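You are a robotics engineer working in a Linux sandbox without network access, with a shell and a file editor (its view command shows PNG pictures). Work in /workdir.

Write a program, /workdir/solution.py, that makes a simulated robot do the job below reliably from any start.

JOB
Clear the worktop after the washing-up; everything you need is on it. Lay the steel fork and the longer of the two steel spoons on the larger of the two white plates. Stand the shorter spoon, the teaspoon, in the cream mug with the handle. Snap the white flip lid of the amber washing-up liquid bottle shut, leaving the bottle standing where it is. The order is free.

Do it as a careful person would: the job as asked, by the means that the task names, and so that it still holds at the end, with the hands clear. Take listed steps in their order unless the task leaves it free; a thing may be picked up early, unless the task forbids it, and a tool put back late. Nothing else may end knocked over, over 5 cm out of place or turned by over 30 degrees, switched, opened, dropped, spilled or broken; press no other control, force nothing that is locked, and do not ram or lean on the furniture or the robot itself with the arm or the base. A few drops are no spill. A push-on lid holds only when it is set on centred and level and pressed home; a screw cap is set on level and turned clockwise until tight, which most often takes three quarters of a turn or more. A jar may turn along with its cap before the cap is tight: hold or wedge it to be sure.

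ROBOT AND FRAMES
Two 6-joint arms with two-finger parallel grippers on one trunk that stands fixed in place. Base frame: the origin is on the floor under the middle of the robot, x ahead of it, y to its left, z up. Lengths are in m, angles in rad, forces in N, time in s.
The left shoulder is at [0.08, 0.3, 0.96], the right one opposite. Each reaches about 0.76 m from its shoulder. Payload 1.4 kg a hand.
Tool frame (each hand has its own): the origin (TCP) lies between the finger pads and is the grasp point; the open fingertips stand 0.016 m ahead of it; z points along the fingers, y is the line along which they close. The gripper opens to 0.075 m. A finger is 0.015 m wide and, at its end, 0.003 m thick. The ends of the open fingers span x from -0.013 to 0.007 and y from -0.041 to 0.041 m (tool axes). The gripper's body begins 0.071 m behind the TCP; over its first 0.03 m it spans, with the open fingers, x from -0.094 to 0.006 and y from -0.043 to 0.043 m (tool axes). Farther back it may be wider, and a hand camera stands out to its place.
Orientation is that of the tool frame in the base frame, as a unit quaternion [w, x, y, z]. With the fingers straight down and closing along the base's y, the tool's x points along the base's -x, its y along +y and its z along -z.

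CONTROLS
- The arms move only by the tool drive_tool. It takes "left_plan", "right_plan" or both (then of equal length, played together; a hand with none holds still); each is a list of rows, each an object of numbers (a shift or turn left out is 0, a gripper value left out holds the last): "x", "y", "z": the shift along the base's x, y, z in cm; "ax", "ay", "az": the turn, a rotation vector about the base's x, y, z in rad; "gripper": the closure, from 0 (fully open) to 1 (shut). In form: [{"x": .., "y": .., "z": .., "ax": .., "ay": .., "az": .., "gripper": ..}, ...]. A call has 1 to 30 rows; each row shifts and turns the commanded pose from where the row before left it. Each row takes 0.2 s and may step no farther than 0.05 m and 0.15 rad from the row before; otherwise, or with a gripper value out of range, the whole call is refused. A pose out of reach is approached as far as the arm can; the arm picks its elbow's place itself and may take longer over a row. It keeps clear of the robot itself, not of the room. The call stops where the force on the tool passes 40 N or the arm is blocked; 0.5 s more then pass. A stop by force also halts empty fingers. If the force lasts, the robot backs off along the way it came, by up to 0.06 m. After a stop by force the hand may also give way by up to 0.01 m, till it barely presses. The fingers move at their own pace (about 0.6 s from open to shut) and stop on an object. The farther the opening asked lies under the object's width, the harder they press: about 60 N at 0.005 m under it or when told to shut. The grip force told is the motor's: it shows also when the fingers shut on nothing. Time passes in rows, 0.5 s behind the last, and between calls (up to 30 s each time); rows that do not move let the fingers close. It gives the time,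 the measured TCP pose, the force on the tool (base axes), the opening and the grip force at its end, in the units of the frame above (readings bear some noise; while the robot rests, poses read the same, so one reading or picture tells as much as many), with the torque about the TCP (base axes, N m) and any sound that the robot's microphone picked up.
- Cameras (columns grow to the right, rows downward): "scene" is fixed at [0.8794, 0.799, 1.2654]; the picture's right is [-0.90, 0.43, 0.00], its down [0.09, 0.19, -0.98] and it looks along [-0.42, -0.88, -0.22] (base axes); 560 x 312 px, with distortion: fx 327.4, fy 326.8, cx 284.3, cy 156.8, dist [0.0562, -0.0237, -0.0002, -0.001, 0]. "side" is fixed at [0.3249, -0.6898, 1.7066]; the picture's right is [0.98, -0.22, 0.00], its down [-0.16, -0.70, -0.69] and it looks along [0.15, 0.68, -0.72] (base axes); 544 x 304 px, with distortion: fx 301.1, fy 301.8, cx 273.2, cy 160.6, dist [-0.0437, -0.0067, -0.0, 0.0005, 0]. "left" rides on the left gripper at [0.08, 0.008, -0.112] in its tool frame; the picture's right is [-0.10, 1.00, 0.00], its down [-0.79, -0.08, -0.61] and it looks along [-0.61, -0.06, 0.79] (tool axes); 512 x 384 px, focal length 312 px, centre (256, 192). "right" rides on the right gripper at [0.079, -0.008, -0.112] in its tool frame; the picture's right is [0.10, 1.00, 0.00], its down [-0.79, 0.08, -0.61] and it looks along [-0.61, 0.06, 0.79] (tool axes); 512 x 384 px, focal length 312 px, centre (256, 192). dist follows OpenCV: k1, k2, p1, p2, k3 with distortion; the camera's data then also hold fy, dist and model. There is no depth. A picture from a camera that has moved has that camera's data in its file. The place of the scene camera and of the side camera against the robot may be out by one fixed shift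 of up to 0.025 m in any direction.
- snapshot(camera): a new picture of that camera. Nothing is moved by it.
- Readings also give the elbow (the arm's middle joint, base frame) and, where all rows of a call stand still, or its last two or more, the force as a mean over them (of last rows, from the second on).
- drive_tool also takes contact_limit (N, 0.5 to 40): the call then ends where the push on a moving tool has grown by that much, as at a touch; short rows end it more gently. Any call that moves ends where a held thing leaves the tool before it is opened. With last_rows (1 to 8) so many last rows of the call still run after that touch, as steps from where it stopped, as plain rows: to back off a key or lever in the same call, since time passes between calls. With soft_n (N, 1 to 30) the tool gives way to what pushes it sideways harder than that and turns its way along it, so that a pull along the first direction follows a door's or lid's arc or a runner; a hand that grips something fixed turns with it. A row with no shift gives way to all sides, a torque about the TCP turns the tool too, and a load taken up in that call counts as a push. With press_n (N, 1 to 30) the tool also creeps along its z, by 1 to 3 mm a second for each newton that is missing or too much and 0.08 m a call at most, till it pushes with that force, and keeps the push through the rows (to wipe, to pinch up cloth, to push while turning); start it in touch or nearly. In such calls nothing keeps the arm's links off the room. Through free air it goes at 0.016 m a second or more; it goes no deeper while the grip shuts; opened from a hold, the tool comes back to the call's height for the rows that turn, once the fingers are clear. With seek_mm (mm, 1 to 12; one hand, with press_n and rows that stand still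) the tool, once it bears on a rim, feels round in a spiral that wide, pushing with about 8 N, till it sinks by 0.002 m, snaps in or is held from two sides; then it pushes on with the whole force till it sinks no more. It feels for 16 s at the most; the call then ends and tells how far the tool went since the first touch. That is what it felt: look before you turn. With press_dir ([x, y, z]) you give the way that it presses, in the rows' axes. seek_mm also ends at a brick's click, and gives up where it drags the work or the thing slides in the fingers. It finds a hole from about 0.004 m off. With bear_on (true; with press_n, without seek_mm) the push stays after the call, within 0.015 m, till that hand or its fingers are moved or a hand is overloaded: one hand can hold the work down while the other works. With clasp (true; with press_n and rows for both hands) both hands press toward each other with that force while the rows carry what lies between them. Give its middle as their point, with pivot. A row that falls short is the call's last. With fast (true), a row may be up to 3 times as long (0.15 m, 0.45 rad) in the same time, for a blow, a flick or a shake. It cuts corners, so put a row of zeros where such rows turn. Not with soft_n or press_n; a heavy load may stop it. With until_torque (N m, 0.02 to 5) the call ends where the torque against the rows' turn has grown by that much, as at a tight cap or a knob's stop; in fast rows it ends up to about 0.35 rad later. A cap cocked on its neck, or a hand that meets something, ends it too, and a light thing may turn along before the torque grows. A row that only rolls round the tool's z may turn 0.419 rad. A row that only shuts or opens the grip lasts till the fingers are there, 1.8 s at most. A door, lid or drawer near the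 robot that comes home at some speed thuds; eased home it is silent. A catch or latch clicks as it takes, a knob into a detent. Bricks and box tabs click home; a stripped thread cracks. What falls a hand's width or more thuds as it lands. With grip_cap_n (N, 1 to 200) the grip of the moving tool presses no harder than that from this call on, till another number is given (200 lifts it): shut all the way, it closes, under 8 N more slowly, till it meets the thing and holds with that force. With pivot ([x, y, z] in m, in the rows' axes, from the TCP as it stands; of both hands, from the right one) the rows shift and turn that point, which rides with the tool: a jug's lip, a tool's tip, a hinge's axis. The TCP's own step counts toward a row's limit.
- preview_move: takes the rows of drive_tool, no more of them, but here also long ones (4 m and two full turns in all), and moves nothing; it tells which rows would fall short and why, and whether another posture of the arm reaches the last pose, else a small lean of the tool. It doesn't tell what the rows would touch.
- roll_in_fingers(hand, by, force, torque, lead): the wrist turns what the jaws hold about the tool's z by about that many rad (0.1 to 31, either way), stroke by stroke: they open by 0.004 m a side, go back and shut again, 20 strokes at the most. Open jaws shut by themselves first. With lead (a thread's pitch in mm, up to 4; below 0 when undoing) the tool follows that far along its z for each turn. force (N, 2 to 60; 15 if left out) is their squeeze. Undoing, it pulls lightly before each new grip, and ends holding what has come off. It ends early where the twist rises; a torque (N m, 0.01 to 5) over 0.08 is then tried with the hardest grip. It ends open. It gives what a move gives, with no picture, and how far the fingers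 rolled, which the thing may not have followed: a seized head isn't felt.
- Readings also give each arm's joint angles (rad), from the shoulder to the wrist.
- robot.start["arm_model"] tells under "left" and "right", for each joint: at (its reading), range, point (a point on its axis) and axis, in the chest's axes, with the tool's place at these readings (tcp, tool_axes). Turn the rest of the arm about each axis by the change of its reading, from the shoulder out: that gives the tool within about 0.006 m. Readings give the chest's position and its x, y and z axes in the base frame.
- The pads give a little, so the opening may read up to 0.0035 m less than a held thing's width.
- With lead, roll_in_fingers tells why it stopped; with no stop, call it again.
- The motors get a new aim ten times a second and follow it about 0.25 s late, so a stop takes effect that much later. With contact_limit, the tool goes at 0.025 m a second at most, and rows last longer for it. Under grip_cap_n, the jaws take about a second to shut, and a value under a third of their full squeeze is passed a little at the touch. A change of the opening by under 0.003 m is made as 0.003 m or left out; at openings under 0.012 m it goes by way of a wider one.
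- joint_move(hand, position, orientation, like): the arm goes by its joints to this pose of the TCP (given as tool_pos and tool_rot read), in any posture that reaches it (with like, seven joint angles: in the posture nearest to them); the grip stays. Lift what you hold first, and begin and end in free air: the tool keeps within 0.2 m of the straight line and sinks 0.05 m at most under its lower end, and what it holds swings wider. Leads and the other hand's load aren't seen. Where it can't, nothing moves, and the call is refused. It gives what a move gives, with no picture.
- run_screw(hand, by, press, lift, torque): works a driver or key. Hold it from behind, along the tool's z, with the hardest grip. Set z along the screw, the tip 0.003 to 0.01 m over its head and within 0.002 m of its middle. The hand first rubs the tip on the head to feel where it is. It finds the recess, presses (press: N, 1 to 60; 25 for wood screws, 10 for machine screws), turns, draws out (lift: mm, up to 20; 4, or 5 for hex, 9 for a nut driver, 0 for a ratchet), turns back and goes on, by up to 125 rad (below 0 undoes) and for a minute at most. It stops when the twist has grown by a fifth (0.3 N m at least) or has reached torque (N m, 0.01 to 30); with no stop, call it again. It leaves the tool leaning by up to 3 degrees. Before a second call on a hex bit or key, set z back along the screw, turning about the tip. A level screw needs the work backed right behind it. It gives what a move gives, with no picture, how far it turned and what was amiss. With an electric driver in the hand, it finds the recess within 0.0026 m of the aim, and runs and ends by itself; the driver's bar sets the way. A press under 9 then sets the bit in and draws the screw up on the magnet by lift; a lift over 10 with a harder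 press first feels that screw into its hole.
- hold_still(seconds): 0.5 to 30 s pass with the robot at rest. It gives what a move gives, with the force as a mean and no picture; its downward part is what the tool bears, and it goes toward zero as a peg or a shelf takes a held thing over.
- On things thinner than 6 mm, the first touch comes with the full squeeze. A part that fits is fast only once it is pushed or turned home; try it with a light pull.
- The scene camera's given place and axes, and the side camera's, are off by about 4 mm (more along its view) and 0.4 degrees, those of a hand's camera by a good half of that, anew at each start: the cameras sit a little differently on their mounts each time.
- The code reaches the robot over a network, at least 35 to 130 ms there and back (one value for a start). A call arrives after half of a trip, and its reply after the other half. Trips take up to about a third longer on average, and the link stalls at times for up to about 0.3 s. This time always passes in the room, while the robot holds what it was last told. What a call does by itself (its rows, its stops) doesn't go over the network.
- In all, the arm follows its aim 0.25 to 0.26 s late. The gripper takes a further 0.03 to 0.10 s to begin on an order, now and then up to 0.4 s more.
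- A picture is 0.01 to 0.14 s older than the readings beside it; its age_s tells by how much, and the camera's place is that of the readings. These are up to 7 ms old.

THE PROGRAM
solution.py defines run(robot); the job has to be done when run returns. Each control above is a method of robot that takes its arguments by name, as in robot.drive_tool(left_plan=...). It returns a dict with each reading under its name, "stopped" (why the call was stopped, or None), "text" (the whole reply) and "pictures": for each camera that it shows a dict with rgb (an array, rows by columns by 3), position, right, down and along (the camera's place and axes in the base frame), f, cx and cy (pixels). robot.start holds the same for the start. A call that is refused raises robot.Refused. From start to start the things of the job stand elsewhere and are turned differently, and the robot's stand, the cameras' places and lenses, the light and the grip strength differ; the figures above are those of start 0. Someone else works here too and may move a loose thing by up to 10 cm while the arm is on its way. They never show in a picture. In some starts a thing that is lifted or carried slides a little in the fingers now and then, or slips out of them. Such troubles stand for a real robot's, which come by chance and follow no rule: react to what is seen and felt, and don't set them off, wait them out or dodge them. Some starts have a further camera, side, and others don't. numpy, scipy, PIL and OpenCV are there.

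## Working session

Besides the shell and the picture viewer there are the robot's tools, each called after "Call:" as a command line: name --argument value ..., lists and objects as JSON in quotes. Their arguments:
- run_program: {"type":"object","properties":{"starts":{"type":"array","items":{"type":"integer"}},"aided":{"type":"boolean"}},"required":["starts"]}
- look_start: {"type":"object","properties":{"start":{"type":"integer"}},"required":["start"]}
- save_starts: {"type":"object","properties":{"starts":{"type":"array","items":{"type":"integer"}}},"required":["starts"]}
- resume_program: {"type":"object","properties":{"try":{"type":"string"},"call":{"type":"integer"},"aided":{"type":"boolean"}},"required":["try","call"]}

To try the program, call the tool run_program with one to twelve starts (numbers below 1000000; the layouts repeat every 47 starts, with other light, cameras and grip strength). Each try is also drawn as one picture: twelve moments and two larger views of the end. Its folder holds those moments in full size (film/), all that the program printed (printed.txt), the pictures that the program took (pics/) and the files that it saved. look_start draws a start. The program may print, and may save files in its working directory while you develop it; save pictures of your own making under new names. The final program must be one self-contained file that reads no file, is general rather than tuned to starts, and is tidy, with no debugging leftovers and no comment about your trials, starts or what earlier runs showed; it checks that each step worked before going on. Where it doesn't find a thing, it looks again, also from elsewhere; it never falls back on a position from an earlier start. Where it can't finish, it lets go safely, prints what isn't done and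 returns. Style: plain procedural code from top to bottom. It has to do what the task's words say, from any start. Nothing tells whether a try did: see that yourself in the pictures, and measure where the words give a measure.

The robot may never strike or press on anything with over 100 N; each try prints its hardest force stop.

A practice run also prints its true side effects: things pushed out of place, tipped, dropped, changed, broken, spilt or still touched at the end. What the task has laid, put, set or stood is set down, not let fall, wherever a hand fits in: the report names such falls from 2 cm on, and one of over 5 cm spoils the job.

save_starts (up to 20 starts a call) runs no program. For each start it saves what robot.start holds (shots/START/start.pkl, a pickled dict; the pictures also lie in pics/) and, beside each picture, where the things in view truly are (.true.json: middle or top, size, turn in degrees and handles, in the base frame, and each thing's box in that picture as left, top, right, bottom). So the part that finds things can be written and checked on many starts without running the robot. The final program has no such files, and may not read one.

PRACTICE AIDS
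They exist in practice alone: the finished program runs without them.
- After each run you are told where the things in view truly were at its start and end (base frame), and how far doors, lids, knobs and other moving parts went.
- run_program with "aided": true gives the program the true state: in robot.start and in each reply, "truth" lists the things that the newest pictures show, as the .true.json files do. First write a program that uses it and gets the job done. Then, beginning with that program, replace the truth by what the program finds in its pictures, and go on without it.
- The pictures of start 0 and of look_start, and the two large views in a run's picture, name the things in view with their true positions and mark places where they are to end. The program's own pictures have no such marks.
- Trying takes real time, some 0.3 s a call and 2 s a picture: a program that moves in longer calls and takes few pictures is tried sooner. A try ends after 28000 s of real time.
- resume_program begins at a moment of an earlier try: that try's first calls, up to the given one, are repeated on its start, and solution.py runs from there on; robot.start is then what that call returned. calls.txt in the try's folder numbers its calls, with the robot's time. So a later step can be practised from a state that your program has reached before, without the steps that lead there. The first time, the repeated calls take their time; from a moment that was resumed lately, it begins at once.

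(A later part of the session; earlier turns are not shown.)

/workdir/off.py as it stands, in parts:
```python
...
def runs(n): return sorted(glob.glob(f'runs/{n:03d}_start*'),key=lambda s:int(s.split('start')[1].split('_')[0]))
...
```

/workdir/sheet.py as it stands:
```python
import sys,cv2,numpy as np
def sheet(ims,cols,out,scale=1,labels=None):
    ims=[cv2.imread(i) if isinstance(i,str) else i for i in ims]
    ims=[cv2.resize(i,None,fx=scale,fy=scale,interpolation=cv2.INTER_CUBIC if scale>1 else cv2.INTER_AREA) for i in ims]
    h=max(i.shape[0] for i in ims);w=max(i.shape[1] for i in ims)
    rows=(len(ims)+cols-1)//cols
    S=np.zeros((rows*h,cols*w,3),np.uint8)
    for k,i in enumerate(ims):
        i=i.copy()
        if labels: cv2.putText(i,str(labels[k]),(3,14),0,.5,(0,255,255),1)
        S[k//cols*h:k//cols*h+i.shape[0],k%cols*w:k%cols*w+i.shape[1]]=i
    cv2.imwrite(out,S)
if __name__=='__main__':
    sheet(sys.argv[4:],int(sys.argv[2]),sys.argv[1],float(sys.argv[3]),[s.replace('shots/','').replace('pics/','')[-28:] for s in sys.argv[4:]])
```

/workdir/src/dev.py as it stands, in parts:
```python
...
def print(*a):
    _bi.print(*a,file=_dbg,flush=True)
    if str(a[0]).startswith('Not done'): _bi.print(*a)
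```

Call:
run_program --starts '[622180,976423,5857,684210,22596]'

```text
start 622180: the program ran to its end; ended at 426 s after 211 calls; force stops 0; side effects: none; picture: runs/047_start622180/film.png
truly, at the start (base frame, m): fork middle [0.525, 0.201, 0.911], turned -90.0 degrees; dinner plate middle [0.486, -0.056, 0.912], turned -5.0 degrees; spoon middle [0.424, 0.217, 0.909], turned 79.0 degrees; teaspoon middle [0.439, -0.344, 0.907], turned 111.0 degrees; flip lid of the washing-up liquid middle [0.719, -0.078, 1.113], turned to 70.0 degrees (shut 0.0, open 150.0); spray bottle middle [0.5, 0.403, 1.035], turned -90.0 degrees; mug middle [0.545, -0.498, 0.947], turned -143.0 degrees; spray bottle trigger middle [0.5, 0.439, 1.125], turned to -0.0 degrees (shut 0.0, open 20.0); middle cupboard drawer middle [0.675, -0.37, 0.777], slid to 0.0 (shut 0.0, open 0.665); top drawer unit drawer middle [0.675, 0.19, 0.777], slid to 0.0 (shut 0.0, open 0.665); side plate middle [0.71, 0.355, 0.91], turned -90.0 degrees
truly, at the end (base frame, m): fork middle [0.491, -0.035, 0.922], turned 178.0 degrees; dinner plate middle [0.486, -0.056, 0.912], turned -5.0 degrees; spoon middle [0.489, -0.081, 0.925], turned 1.0 degrees; teaspoon middle [0.57, -0.505, 0.97], turned 128.0 degrees; mug top [0.559, -0.487, 0.907], turned -143.0 degrees; flip lid of the washing-up liquid middle [0.704, -0.083, 1.101], turned to -0.0 degrees (shut 0.0, open 150.0); spray bottle middle [0.5, 0.403, 1.035], turned -90.0 degrees; spray bottle trigger middle [0.5, 0.439, 1.125], turned to -0.0 degrees (shut 0.0, open 20.0); mug middle [0.545, -0.498, 0.947], turned -143.0 degrees
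truly, parts that move: flip lid of the washing-up liquid turns from 0 (shut) to 150 (open) degrees: 70 at the start, -0 to 70.5 on the way, -0 at the end; spray bottle trigger turns from 0 (shut) to 20 (open) degrees: -0 at the start, -0 to -0 on the way, -0 at the end; middle cupboard drawer slides from 0 (shut) to 665 (open) mm: 0 at the start, 0 to 0 on the way, 0 at the end; top drawer unit drawer slides from 0 (shut) to 665 (open) mm: 0 at the start, 0 to 0 on the way, 0 at the end; tank lid turns from 0 (shut) to 160 (open) degrees: 141.2 at the start, 141.2 to 141.2 on the way, 141.2 at the end
Done: lid shut
Done: fork on the plate
Done: spoon on the plate
Done: teaspoon in the mug

start 976423: the program ran to its end; ended at 391 s after 199 calls; force stops 0; side effects: none; picture: runs/047_start976423/film.png
truly, at the start (base frame, m): fork middle [0.51, 0.134, 0.911], turned -12.0 degrees; dinner plate middle [0.398, -0.091, 0.912], turned 89.0 degrees; spoon middle [0.354, 0.24, 0.909], turned 102.0 degrees; teaspoon middle [0.491, -0.34, 0.907], turned 178.0 degrees; mug top [0.44, -0.475, 0.907], turned -177.0 degrees; flip lid of the washing-up liquid middle [0.708, -0.145, 1.113], turned to 70.0 degrees (shut 0.0, open 150.0); spray bottle middle [0.45, 0.353, 1.035], turned -90.0 degrees; spray bottle trigger middle [0.45, 0.389, 1.125], turned to -0.0 degrees (shut 0.0, open 20.0); mug middle [0.422, -0.476, 0.947], turned -177.0 degrees; side plate middle [0.66, 0.305, 0.91], turned -90.0 degrees; top drawer unit drawer middle [0.625, 0.14, 0.777], slid to 0.0 (shut 0.0, open 0.665)
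truly, at the end (base frame, m): fork middle [0.417, -0.078, 0.923], turned -60.0 degrees; dinner plate middle [0.398, -0.091, 0.912], turned 89.0 degrees; spoon middle [0.379, -0.115, 0.921], turned 118.0 degrees; teaspoon middle [0.449, -0.491, 0.969], turned 114.0 degrees; mug top [0.44, -0.475, 0.907], turned -177.0 degrees; flip lid of the washing-up liquid middle [0.693, -0.143, 1.101], turned to -0.0 degrees (shut 0.0, open 150.0); mug middle [0.422, -0.476, 0.947], turned -177.0 degrees; spray bottle trigger middle [0.45, 0.389, 1.125], turned to -0.0 degrees (shut 0.0, open 20.0); spray bottle middle [0.45, 0.353, 1.035], turned -90.0 degrees
truly, parts that move: flip lid of the washing-up liquid turns from 0 (shut) to 150 (open) degrees: 70 at the start, -0 to 70 on the way, -0 at the end; spray bottle trigger turns from 0 (shut) to 20 (open) degrees: -0 at the start, -0 to -0 on the way, -0 at the end; top drawer unit drawer slides from 0 (shut) to 665 (open) mm: 0 at the start, 0 to 0 on the way, 0 at the end; middle cupboard drawer slides from 0 (shut) to 665 (open) mm: 0 at the start, 0 to 0 on the way, 0 at the end
Done: lid shut
Done: fork on the plate
Done: spoon on the plate
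Done: teaspoon in the mug

start 5857: the program ran to its end; ended at 395 s after 193 calls; force stops 0; side effects: none; picture: runs/047_start5857/film.png
truly, at the start (base frame, m): fork middle [0.627, 0.325, 0.911], turned 2.0 degrees; dinner plate middle [0.5, 0.067, 0.912], turned -90.0 degrees; spoon middle [0.468, 0.317, 0.909], turned 90.0 degrees; teaspoon middle [0.44, -0.164, 0.907], turned -26.0 degrees; mug top [0.537, -0.409, 0.907], turned -59.0 degrees; flip lid of the washing-up liquid middle [0.727, 0.001, 1.113], turned to 70.0 degrees (shut 0.0, open 150.0); mug middle [0.546, -0.424, 0.947], turned -59.0 degrees; spray bottle middle [0.5, 0.503, 1.035], turned -90.0 degrees; top drawer unit drawer middle [0.675, 0.29, 0.777], slid to 0.0 (shut 0.0, open 0.665); middle cupboard drawer middle [0.675, -0.27, 0.777], slid to 0.0 (shut 0.0, open 0.665); spray bottle trigger middle [0.5, 0.539, 1.125], turned to -0.0 degrees (shut 0.0, open 20.0); side plate middle [0.71, 0.455, 0.91], turned -90.0 degrees; sponge middle [0.71, 0.14, 0.916]; second drawer unit drawer middle [0.675, 0.29, 0.633], slid to 0.0 (shut 0.0, open 0.665)
truly, at the end (base frame, m): fork middle [0.492, 0.043, 0.923], turned 0.0 degrees; dinner plate middle [0.5, 0.067, 0.912], turned -90.0 degrees; spoon middle [0.503, 0.096, 0.925], turned 0.0 degrees; teaspoon middle [0.54, -0.429, 0.97], turned 106.0 degrees; mug top [0.537, -0.409, 0.907], turned -59.0 degrees; flip lid of the washing-up liquid middle [0.733, -0.013, 1.101], turned to -0.0 degrees (shut 0.0, open 150.0); spray bottle middle [0.5, 0.503, 1.035], turned -90.0 degrees; spray bottle trigger middle [0.5, 0.539, 1.125], turned to -0.0 degrees (shut 0.0, open 20.0); mug middle [0.546, -0.424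, 0.947], turned -59.0 degrees
truly, parts that move: flip lid of the washing-up liquid turns from 0 (shut) to 150 (open) degrees: 70 at the start, -0 to 70 on the way, -0 at the end; top drawer unit drawer slides from 0 (shut) to 665 (open) mm: 0 at the start, 0 to 0 on the way, 0 at the end; middle cupboard drawer slides from 0 (shut) to 665 (open) mm: 0 at the start, 0 to 0 on the way, 0 at the end; spray bottle trigger turns from 0 (shut) to 20 (open) degrees: -0 at the start, -0 to -0 on the way, -0 at the end; second drawer unit drawer slides from 0 (shut) to 665 (open) mm: 0 at the start, 0 to 0 on the way, 0 at the end; tank lid turns from 0 (shut) to 160 (open) degrees: 141.2 at the start, 141.2 to 141.2 on the way, 141.2 at the end
Done: lid shut
Done: fork on the plate
Done: spoon on the plate
Done: teaspoon in the mug

start 684210: the program ran to its end; ended at 381 s after 193 calls; force stops 0; side effects: none; picture: runs/047_start684210/film.png
truly, at the start (base frame, m): fork middle [0.541, 0.216, 0.911], turned 180.0 degrees; dinner plate middle [0.45, 0.017, 0.912], turned -90.0 degrees; spoon middle [0.334, 0.328, 0.909], turned -96.0 degrees; teaspoon middle [0.437, -0.185, 0.907], turned -158.0 degrees; mug top [0.448, -0.415, 0.907], turned 113.0 degrees; flip lid of the washing-up liquid middle [0.674, -0.043, 1.113], turned to 70.0 degrees (shut 0.0, open 150.0); spray bottle middle [0.45, 0.453, 1.035], turned -90.0 degrees; mug middle [0.441, -0.398, 0.947], turned 113.0 degrees; spray bottle trigger middle [0.45, 0.489, 1.125], turned to -0.0 degrees (shut 0.0, open 20.0); side plate middle [0.66, 0.405, 0.91], turned -90.0 degrees; top drawer unit drawer middle [0.625, 0.24, 0.777], slid to 0.0 (shut 0.0, open 0.665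); sponge middle [0.66, 0.09, 0.916]
truly, at the end (base frame, m): fork middle [0.447, -0.003, 0.923], turned 166.0 degrees; dinner plate middle [0.45, 0.018, 0.912], turned -90.0 degrees; spoon middle [0.467, 0.042, 0.921], turned 169.0 degrees; teaspoon middle [0.461, -0.426, 0.968], turned 142.0 degrees; mug top [0.448, -0.415, 0.907], turned 113.0 degrees; flip lid of the washing-up liquid middle [0.679, -0.058, 1.101], turned to -0.0 degrees (shut 0.0, open 150.0); spray bottle middle [0.45, 0.453, 1.035], turned -90.0 degrees; spray bottle trigger middle [0.45, 0.489, 1.125], turned to -0.0 degrees (shut 0.0, open 20.0); mug middle [0.441, -0.398, 0.947], turned 113.0 degrees
truly, parts that move: flip lid of the washing-up liquid turns from 0 (shut) to 150 (open) degrees: 70 at the start, -0 to 70 on the way, -0 at the end; spray bottle trigger turns from 0 (shut) to 20 (open) degrees: -0 at the start, -0 to -0 on the way, -0 at the end; top drawer unit drawer slides from 0 (shut) to 665 (open) mm: 0 at the start, 0 to 0 on the way, 0 at the end; middle cupboard drawer slides from 0 (shut) to 665 (open) mm: 0 at the start, 0 to 0 on the way, 0 at the end; tank lid turns from 0 (shut) to 160 (open) degrees: 141.2 at the start, 141.2 to 141.2 on the way, 141.2 at the end
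Done: lid shut
Done: fork on the plate
Done: spoon on the plate
Done: teaspoon in the mug

start 22596: the program ran to its end; ended at 413 s after 206 calls; force stops 0; side effects: none; picture: runs/047_start22596/film.png
truly, at the start (base frame, m): fork middle [0.605, 0.28, 0.911], turned 12.0 degrees; dinner plate middle [0.5, 0.067, 0.912], turned -90.0 degrees; spoon middle [0.407, 0.402, 0.909], turned 86.0 degrees; teaspoon middle [0.415, -0.153, 0.907], turned 90.0 degrees; mug top [0.483, -0.403, 0.907], turned -37.0 degrees; flip lid of the washing-up liquid middle [0.729, -0.016, 1.113], turned to 70.0 degrees (shut 0.0, open 150.0); mug middle [0.497, -0.414, 0.947], turned -37.0 degrees; spray bottle middle [0.5, 0.503, 1.035], turned -90.0 degrees; top drawer unit drawer middle [0.675, 0.29, 0.777], slid to 0.0 (shut 0.0, open 0.665); middle cupboard drawer middle [0.675, -0.27, 0.777], slid to 0.0 (shut 0.0, open 0.665); spray bottle trigger middle [0.5, 0.539, 1.125], turned to -0.0 degrees (shut 0.0, open 20.0); side plate middle [0.71, 0.455, 0.91], turned -90.0 degrees; sponge middle [0.71, 0.14, 0.916]; second drawer unit drawer middle [0.675, 0.29, 0.633], slid to 0.0 (shut 0.0, open 0.665)
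truly, at the end (base frame, m): fork middle [0.493, 0.042, 0.923], turned -3.0 degrees; dinner plate middle [0.5, 0.067, 0.912], turned -90.0 degrees; spoon middle [0.489, 0.093, 0.921], turned -3.0 degrees; teaspoon middle [0.492, -0.422, 0.971], turned 121.0 degrees; mug top [0.483, -0.403, 0.907], turned -37.0 degrees; flip lid of the washing-up liquid middle [0.743, -0.01, 1.101], turned to -0.0 degrees (shut 0.0, open 150.0); mug middle [0.497, -0.414, 0.947], turned -37.0 degrees; spray bottle middle [0.5, 0.503, 1.035], turned -90.0 degrees; spray bottle trigger middle [0.5, 0.539, 1.125], turned to -0.0 degrees (shut 0.0, open 20.0)
truly, parts that move: flip lid of the washing-up liquid turns from 0 (shut) to 150 (open) degrees: 70 at the start, -0 to 70 on the way, -0 at the end; top drawer unit drawer slides from 0 (shut) to 665 (open) mm: 0 at the start, 0 to 0 on the way, 0 at the end; middle cupboard drawer slides from 0 (shut) to 665 (open) mm: 0 at the start, 0 to 0 on the way, 0 at the end; spray bottle trigger turns from 0 (shut) to 20 (open) degrees: -0 at the start, -0 to -0 on the way, -0 at the end; second drawer unit drawer slides from 0 (shut) to 665 (open) mm: 0 at the start, 0 to 0 on the way, 0 at the end
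Done: lid shut
Done: fork on the plate
Done: spoon on the plate
Done: teaspoon in the mug
```

```bash
cd /workdir && export OMP_NUM_THREADS=1 OPENBLAS_NUM_THREADS=1 && ls runs/047_start5857/film | tr '\n' ' ' && python - <<'E'
from off import *
import json
print()
ims=[];labs=[]
for r in runs(46)+runs(47):
    C=[l.split()[-1][0] for l in open(r+'/calls.txt')];P=[os.path.basename(p) for p in sorted(glob.glob(r+'/pics/*.png')) if '/000_' not in p]
    gaps=[len(x) for x in ''.join(C).split('s')][:-1]
    print(r[5:],' '.join(f'{p[:3]}{p[4]}{g}' for p,g in list(zip(P,gaps))[17:]))
    for p in (P[-3],P[-5]): ims.append(cv2.imread(f'{r}/pics/{p}')[:290][::-1,::-1].copy());labs.append(r.split('start')[1])
sheet(ims,4,'v/a.png',0.68,labs)
E
```

```text
00_0s.png 01_19s.png 02_39s.png 03_90s.png 04_111s.png 05_135s.png 06_167s.png 07_197s.png 08_239s.png 09_297s.png 10_356s.png 11_395s.png 
046_start8038 078l17 081l1 086r3 088r1 094l4 099l3 111l10 117l4 124l5 126l1 128l1 133l3 137l3 148l8 154l5 161l5 163l1 165l1 169r2 173r3 178r3 188r8 192r3 199r5 201r1 203r1 206l2 208l1 211l1
046_start717747 070r10 072r1 077l3 080l1 085l3 089l3 100l8 105l4 112l5 115l1 117l1 122l3 126l3 134l6 139l3 146l5 148l1 150l1 154r2 159r3 165r5 181r13 183r1 185r1 188r1 192r3 196r3 205r7 210r3 216r5 218r1 221r1 224l2 226l1 228l1
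046_start776094 075r14 078r1 083l3 085l1 090l3 095l3 107l9 112l4 119l5 121l1 124l1 129l3 135l5 143l6 150l5 157l5 159l1 161l1 165r2 169r3 176r5 185r7 189r3 196r5 198r1 200r1 203l2 205l1 208l1
046_start905481 079l17 081l1 086r3 089r1 095l4 102l5 113l8 118l4 125l5 127l1 130l1 135l3 140l4 149l7 154l3 160l5 162l1 165l1 168r2 173r3 177r3 187r8 192r3 198r5 200r1 203r1 205r1 207r1 210l2
046_start967721 076r15 078r1 083l3 086l1 091l3 098l5 110l10 116l4 123l5 125l1 127l1 132l3 136l3 144l6 150l4 157l5 159l1 161l1 165r2 171l4 175l3 193l15 195l1 197l1 201r2 205r3 209r3 217r6 222r4 229r5 231r1 233r1 236l2 239l1 241l1
047_start5857 080l18 083l1 088r3 090r1 096l4 101l3 110l7 117l5 124l5 126l1 128l1 133l3 137l2 139l1 141l1 146l3 150l3 158l6 163l3 169l5 171l1 174l1 177r2 182r3 186r3 195r7 200r4 207r5 209r1 211r1 214l2 216l1 219l1 221l1 223l1 225l1
047_start22596 075l13 077l1 082r3 085r1 091l4 096l3 106l8 111l3 118l5 120l1 122l1 127l3 134l5 143l7 147l3 154l5 156l1 158l1 162r2 166r3 171r3 181r8 183r1 185r1 187r1 192r3 196r3 204r6 208r3 214r5 217r1 219r1 222l2 224l1 226l1 228l1 231l1 233l1 235l1 237l1 239l1
047_start622180 076l15 078l1 083r3 086r1 092l4 099l5 107l6 114l5 121l5 123l1 125l1 130l3 134l3 142l6 147l3 153l5 156l1 158l1 162r2 167r3 171r3 187r13 189r1 191r1 193r1 198r3 202r3 210r6 214r3 220r5 222r1 225r1 227r1 229r1 231r1 233r1 235r1 238r1 240r1 242r1 244r1
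047_start684210 088l25 091l1 096r3 098r1 104l4 111l5 119l6 125l4 131l5 134l1 136l1 141l3 148l5 158l8 164l5 171l5 173l1 175l1 179r2 183r3 188r3 195r6 200r3 206r5 208r1 211r1 214l2 216l1 218l1 220l1 223l1 225l1
047_start976423 089l26 092l1 097r3 099r1 105l4 112l5 123l9 130l5 137l5 139l1 141l1 146l3 150l3 159l7 165l4 171l5 174l1 176l1 179r2 184r3 187r2 189r1 191r1 194r1 198r3 201r2 209r6 213r3 220r5 222r1 224r1 226r1 228r1 231r1
```

View /workdir/v/a.png

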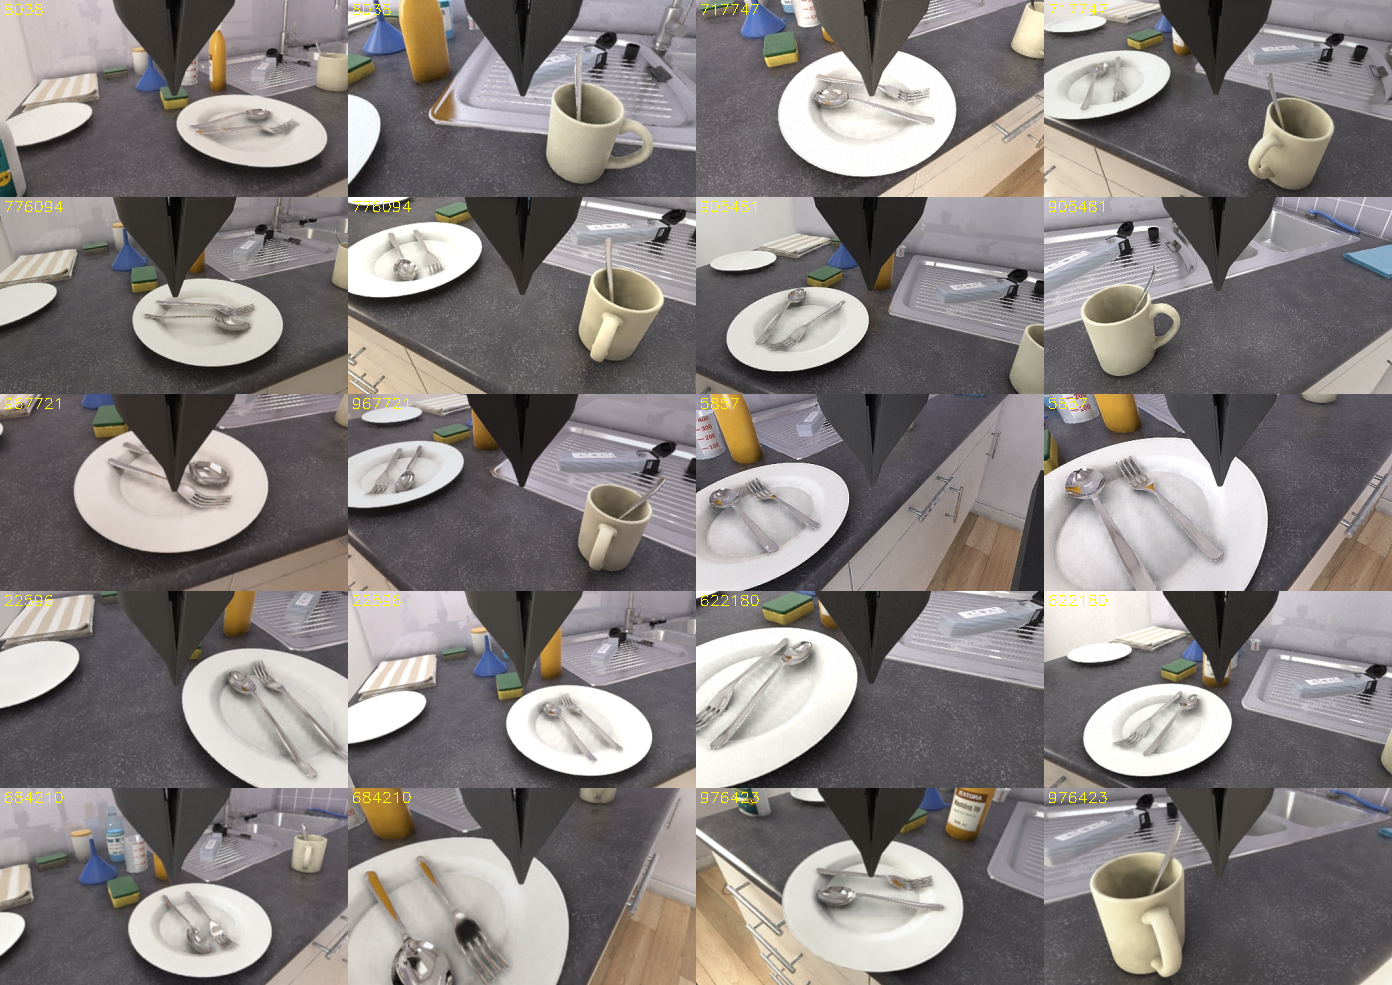

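```bash
cd /workdir && export OMP_NUM_THREADS=1 OPENBLAS_NUM_THREADS=1 && python - <<'E'
from off import *
ims=[];labs=[]
for r,ks in (('047_start22596',(166,171,181,196)),('047_start5857',(128,133,137,146)),('047_start976423',(179,184,187,198)),('046_start717747',(159,165,181,196)),('046_start967721',(171,175,193,209)),('047_start622180',(167,171,187,202))):
    for k in ks: ims.append(cv2.imread(glob.glob(f'runs/{r}/pics/{k:03d}_*.png')[0])[:290][::-1,::-1].copy());labs.append(f'{r[9:]} {k}')
sheet(ims,4,'v/a.png',0.66,labs)
for r in ('047_start22596','046_start717747','046_start967721','047_start622180'):
    L=[l.split() for l in open(f'runs/{r}/calls.txt')];S=[i for i,l in enumerate(L) if l[-1]=='snapshot'];a,b=S[37],S[38]
    print(r,[round(float(L[i+1][1])-float(L[i][1]),1) for i in range(a,b)])
E
cmp solution.py final_v3.py && cmp solution.py runs/047_start22596/solution.py && echo "solution is the tested one"
```

```text
047_start22596 [2.6, 1.2, 2.3, 1.2, 1.6, 1.2, 0.9, 5.1, 0.0]
046_start717747 [2.6, 1.1, 2.6, 0.9, 5.4, 1.3, 1.0, 1.9, 1.2, 1.1, 2.1, 1.2, 2.6, 0.0]
046_start967721 [2.6, 1.2, 1.2, 2.4, 1.0, 2.5, 1.2, 1.0, 2.1, 1.1, 1.3, 1.2, 2.2, 1.2, 2.5, 0.1]
047_start622180 [2.6, 1.1, 2.2, 1.0, 3.5, 1.0, 1.7, 1.2, 1.1, 1.2, 1.8, 1.1, 2.9, 0.0]
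solution is the tested one
```

View /workdir/v/a.png

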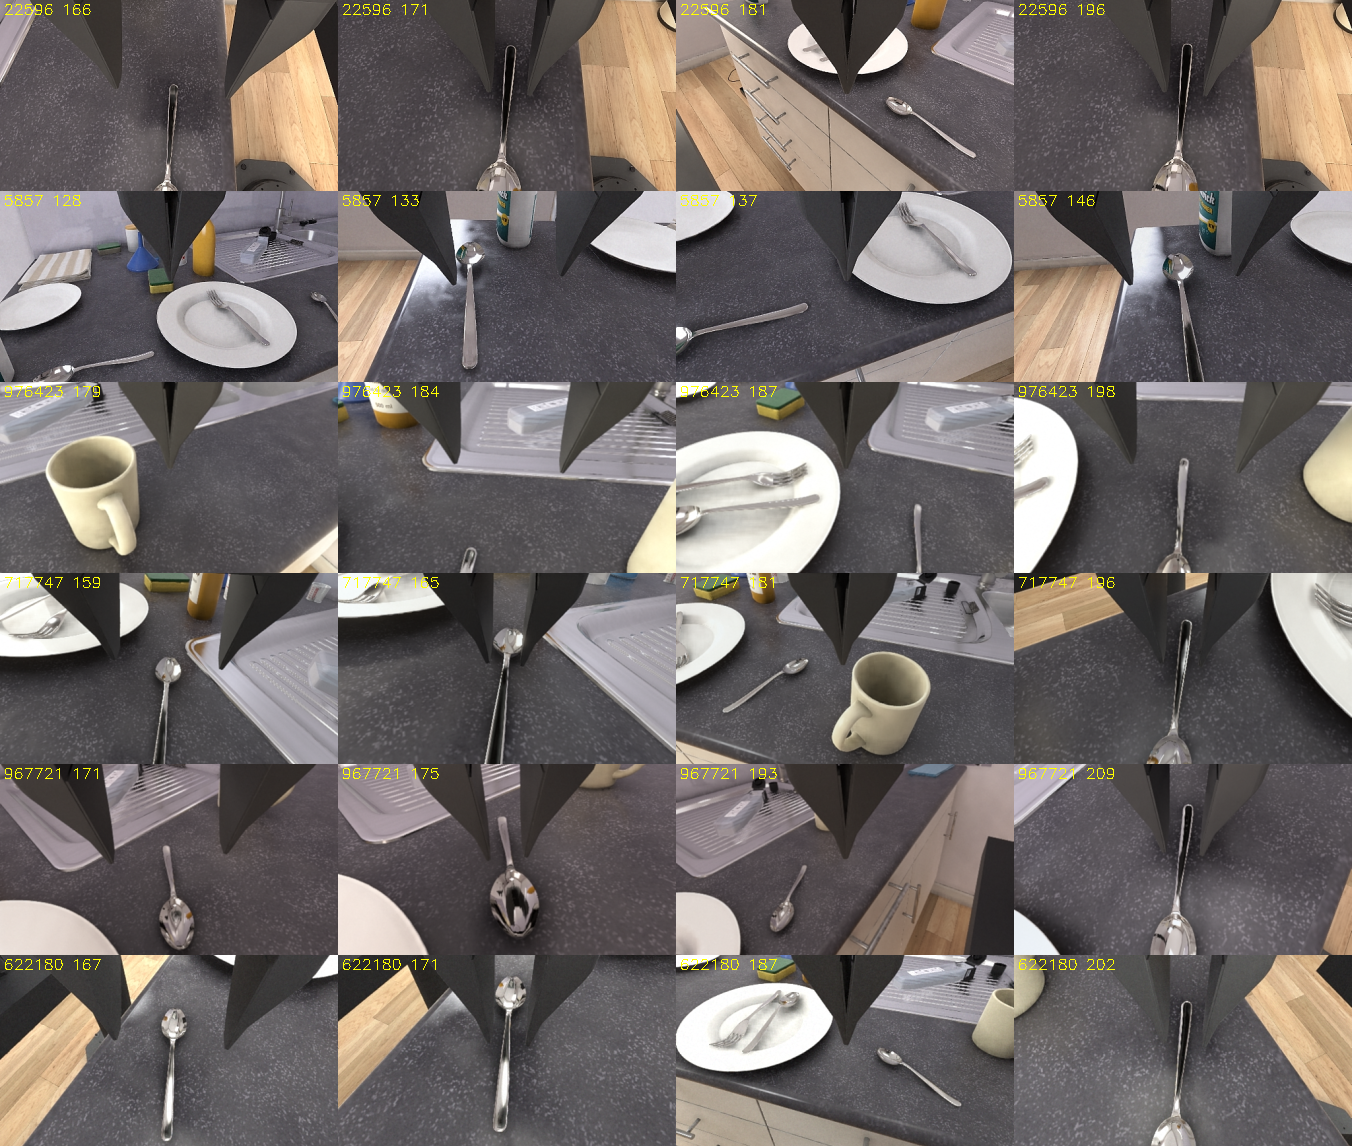

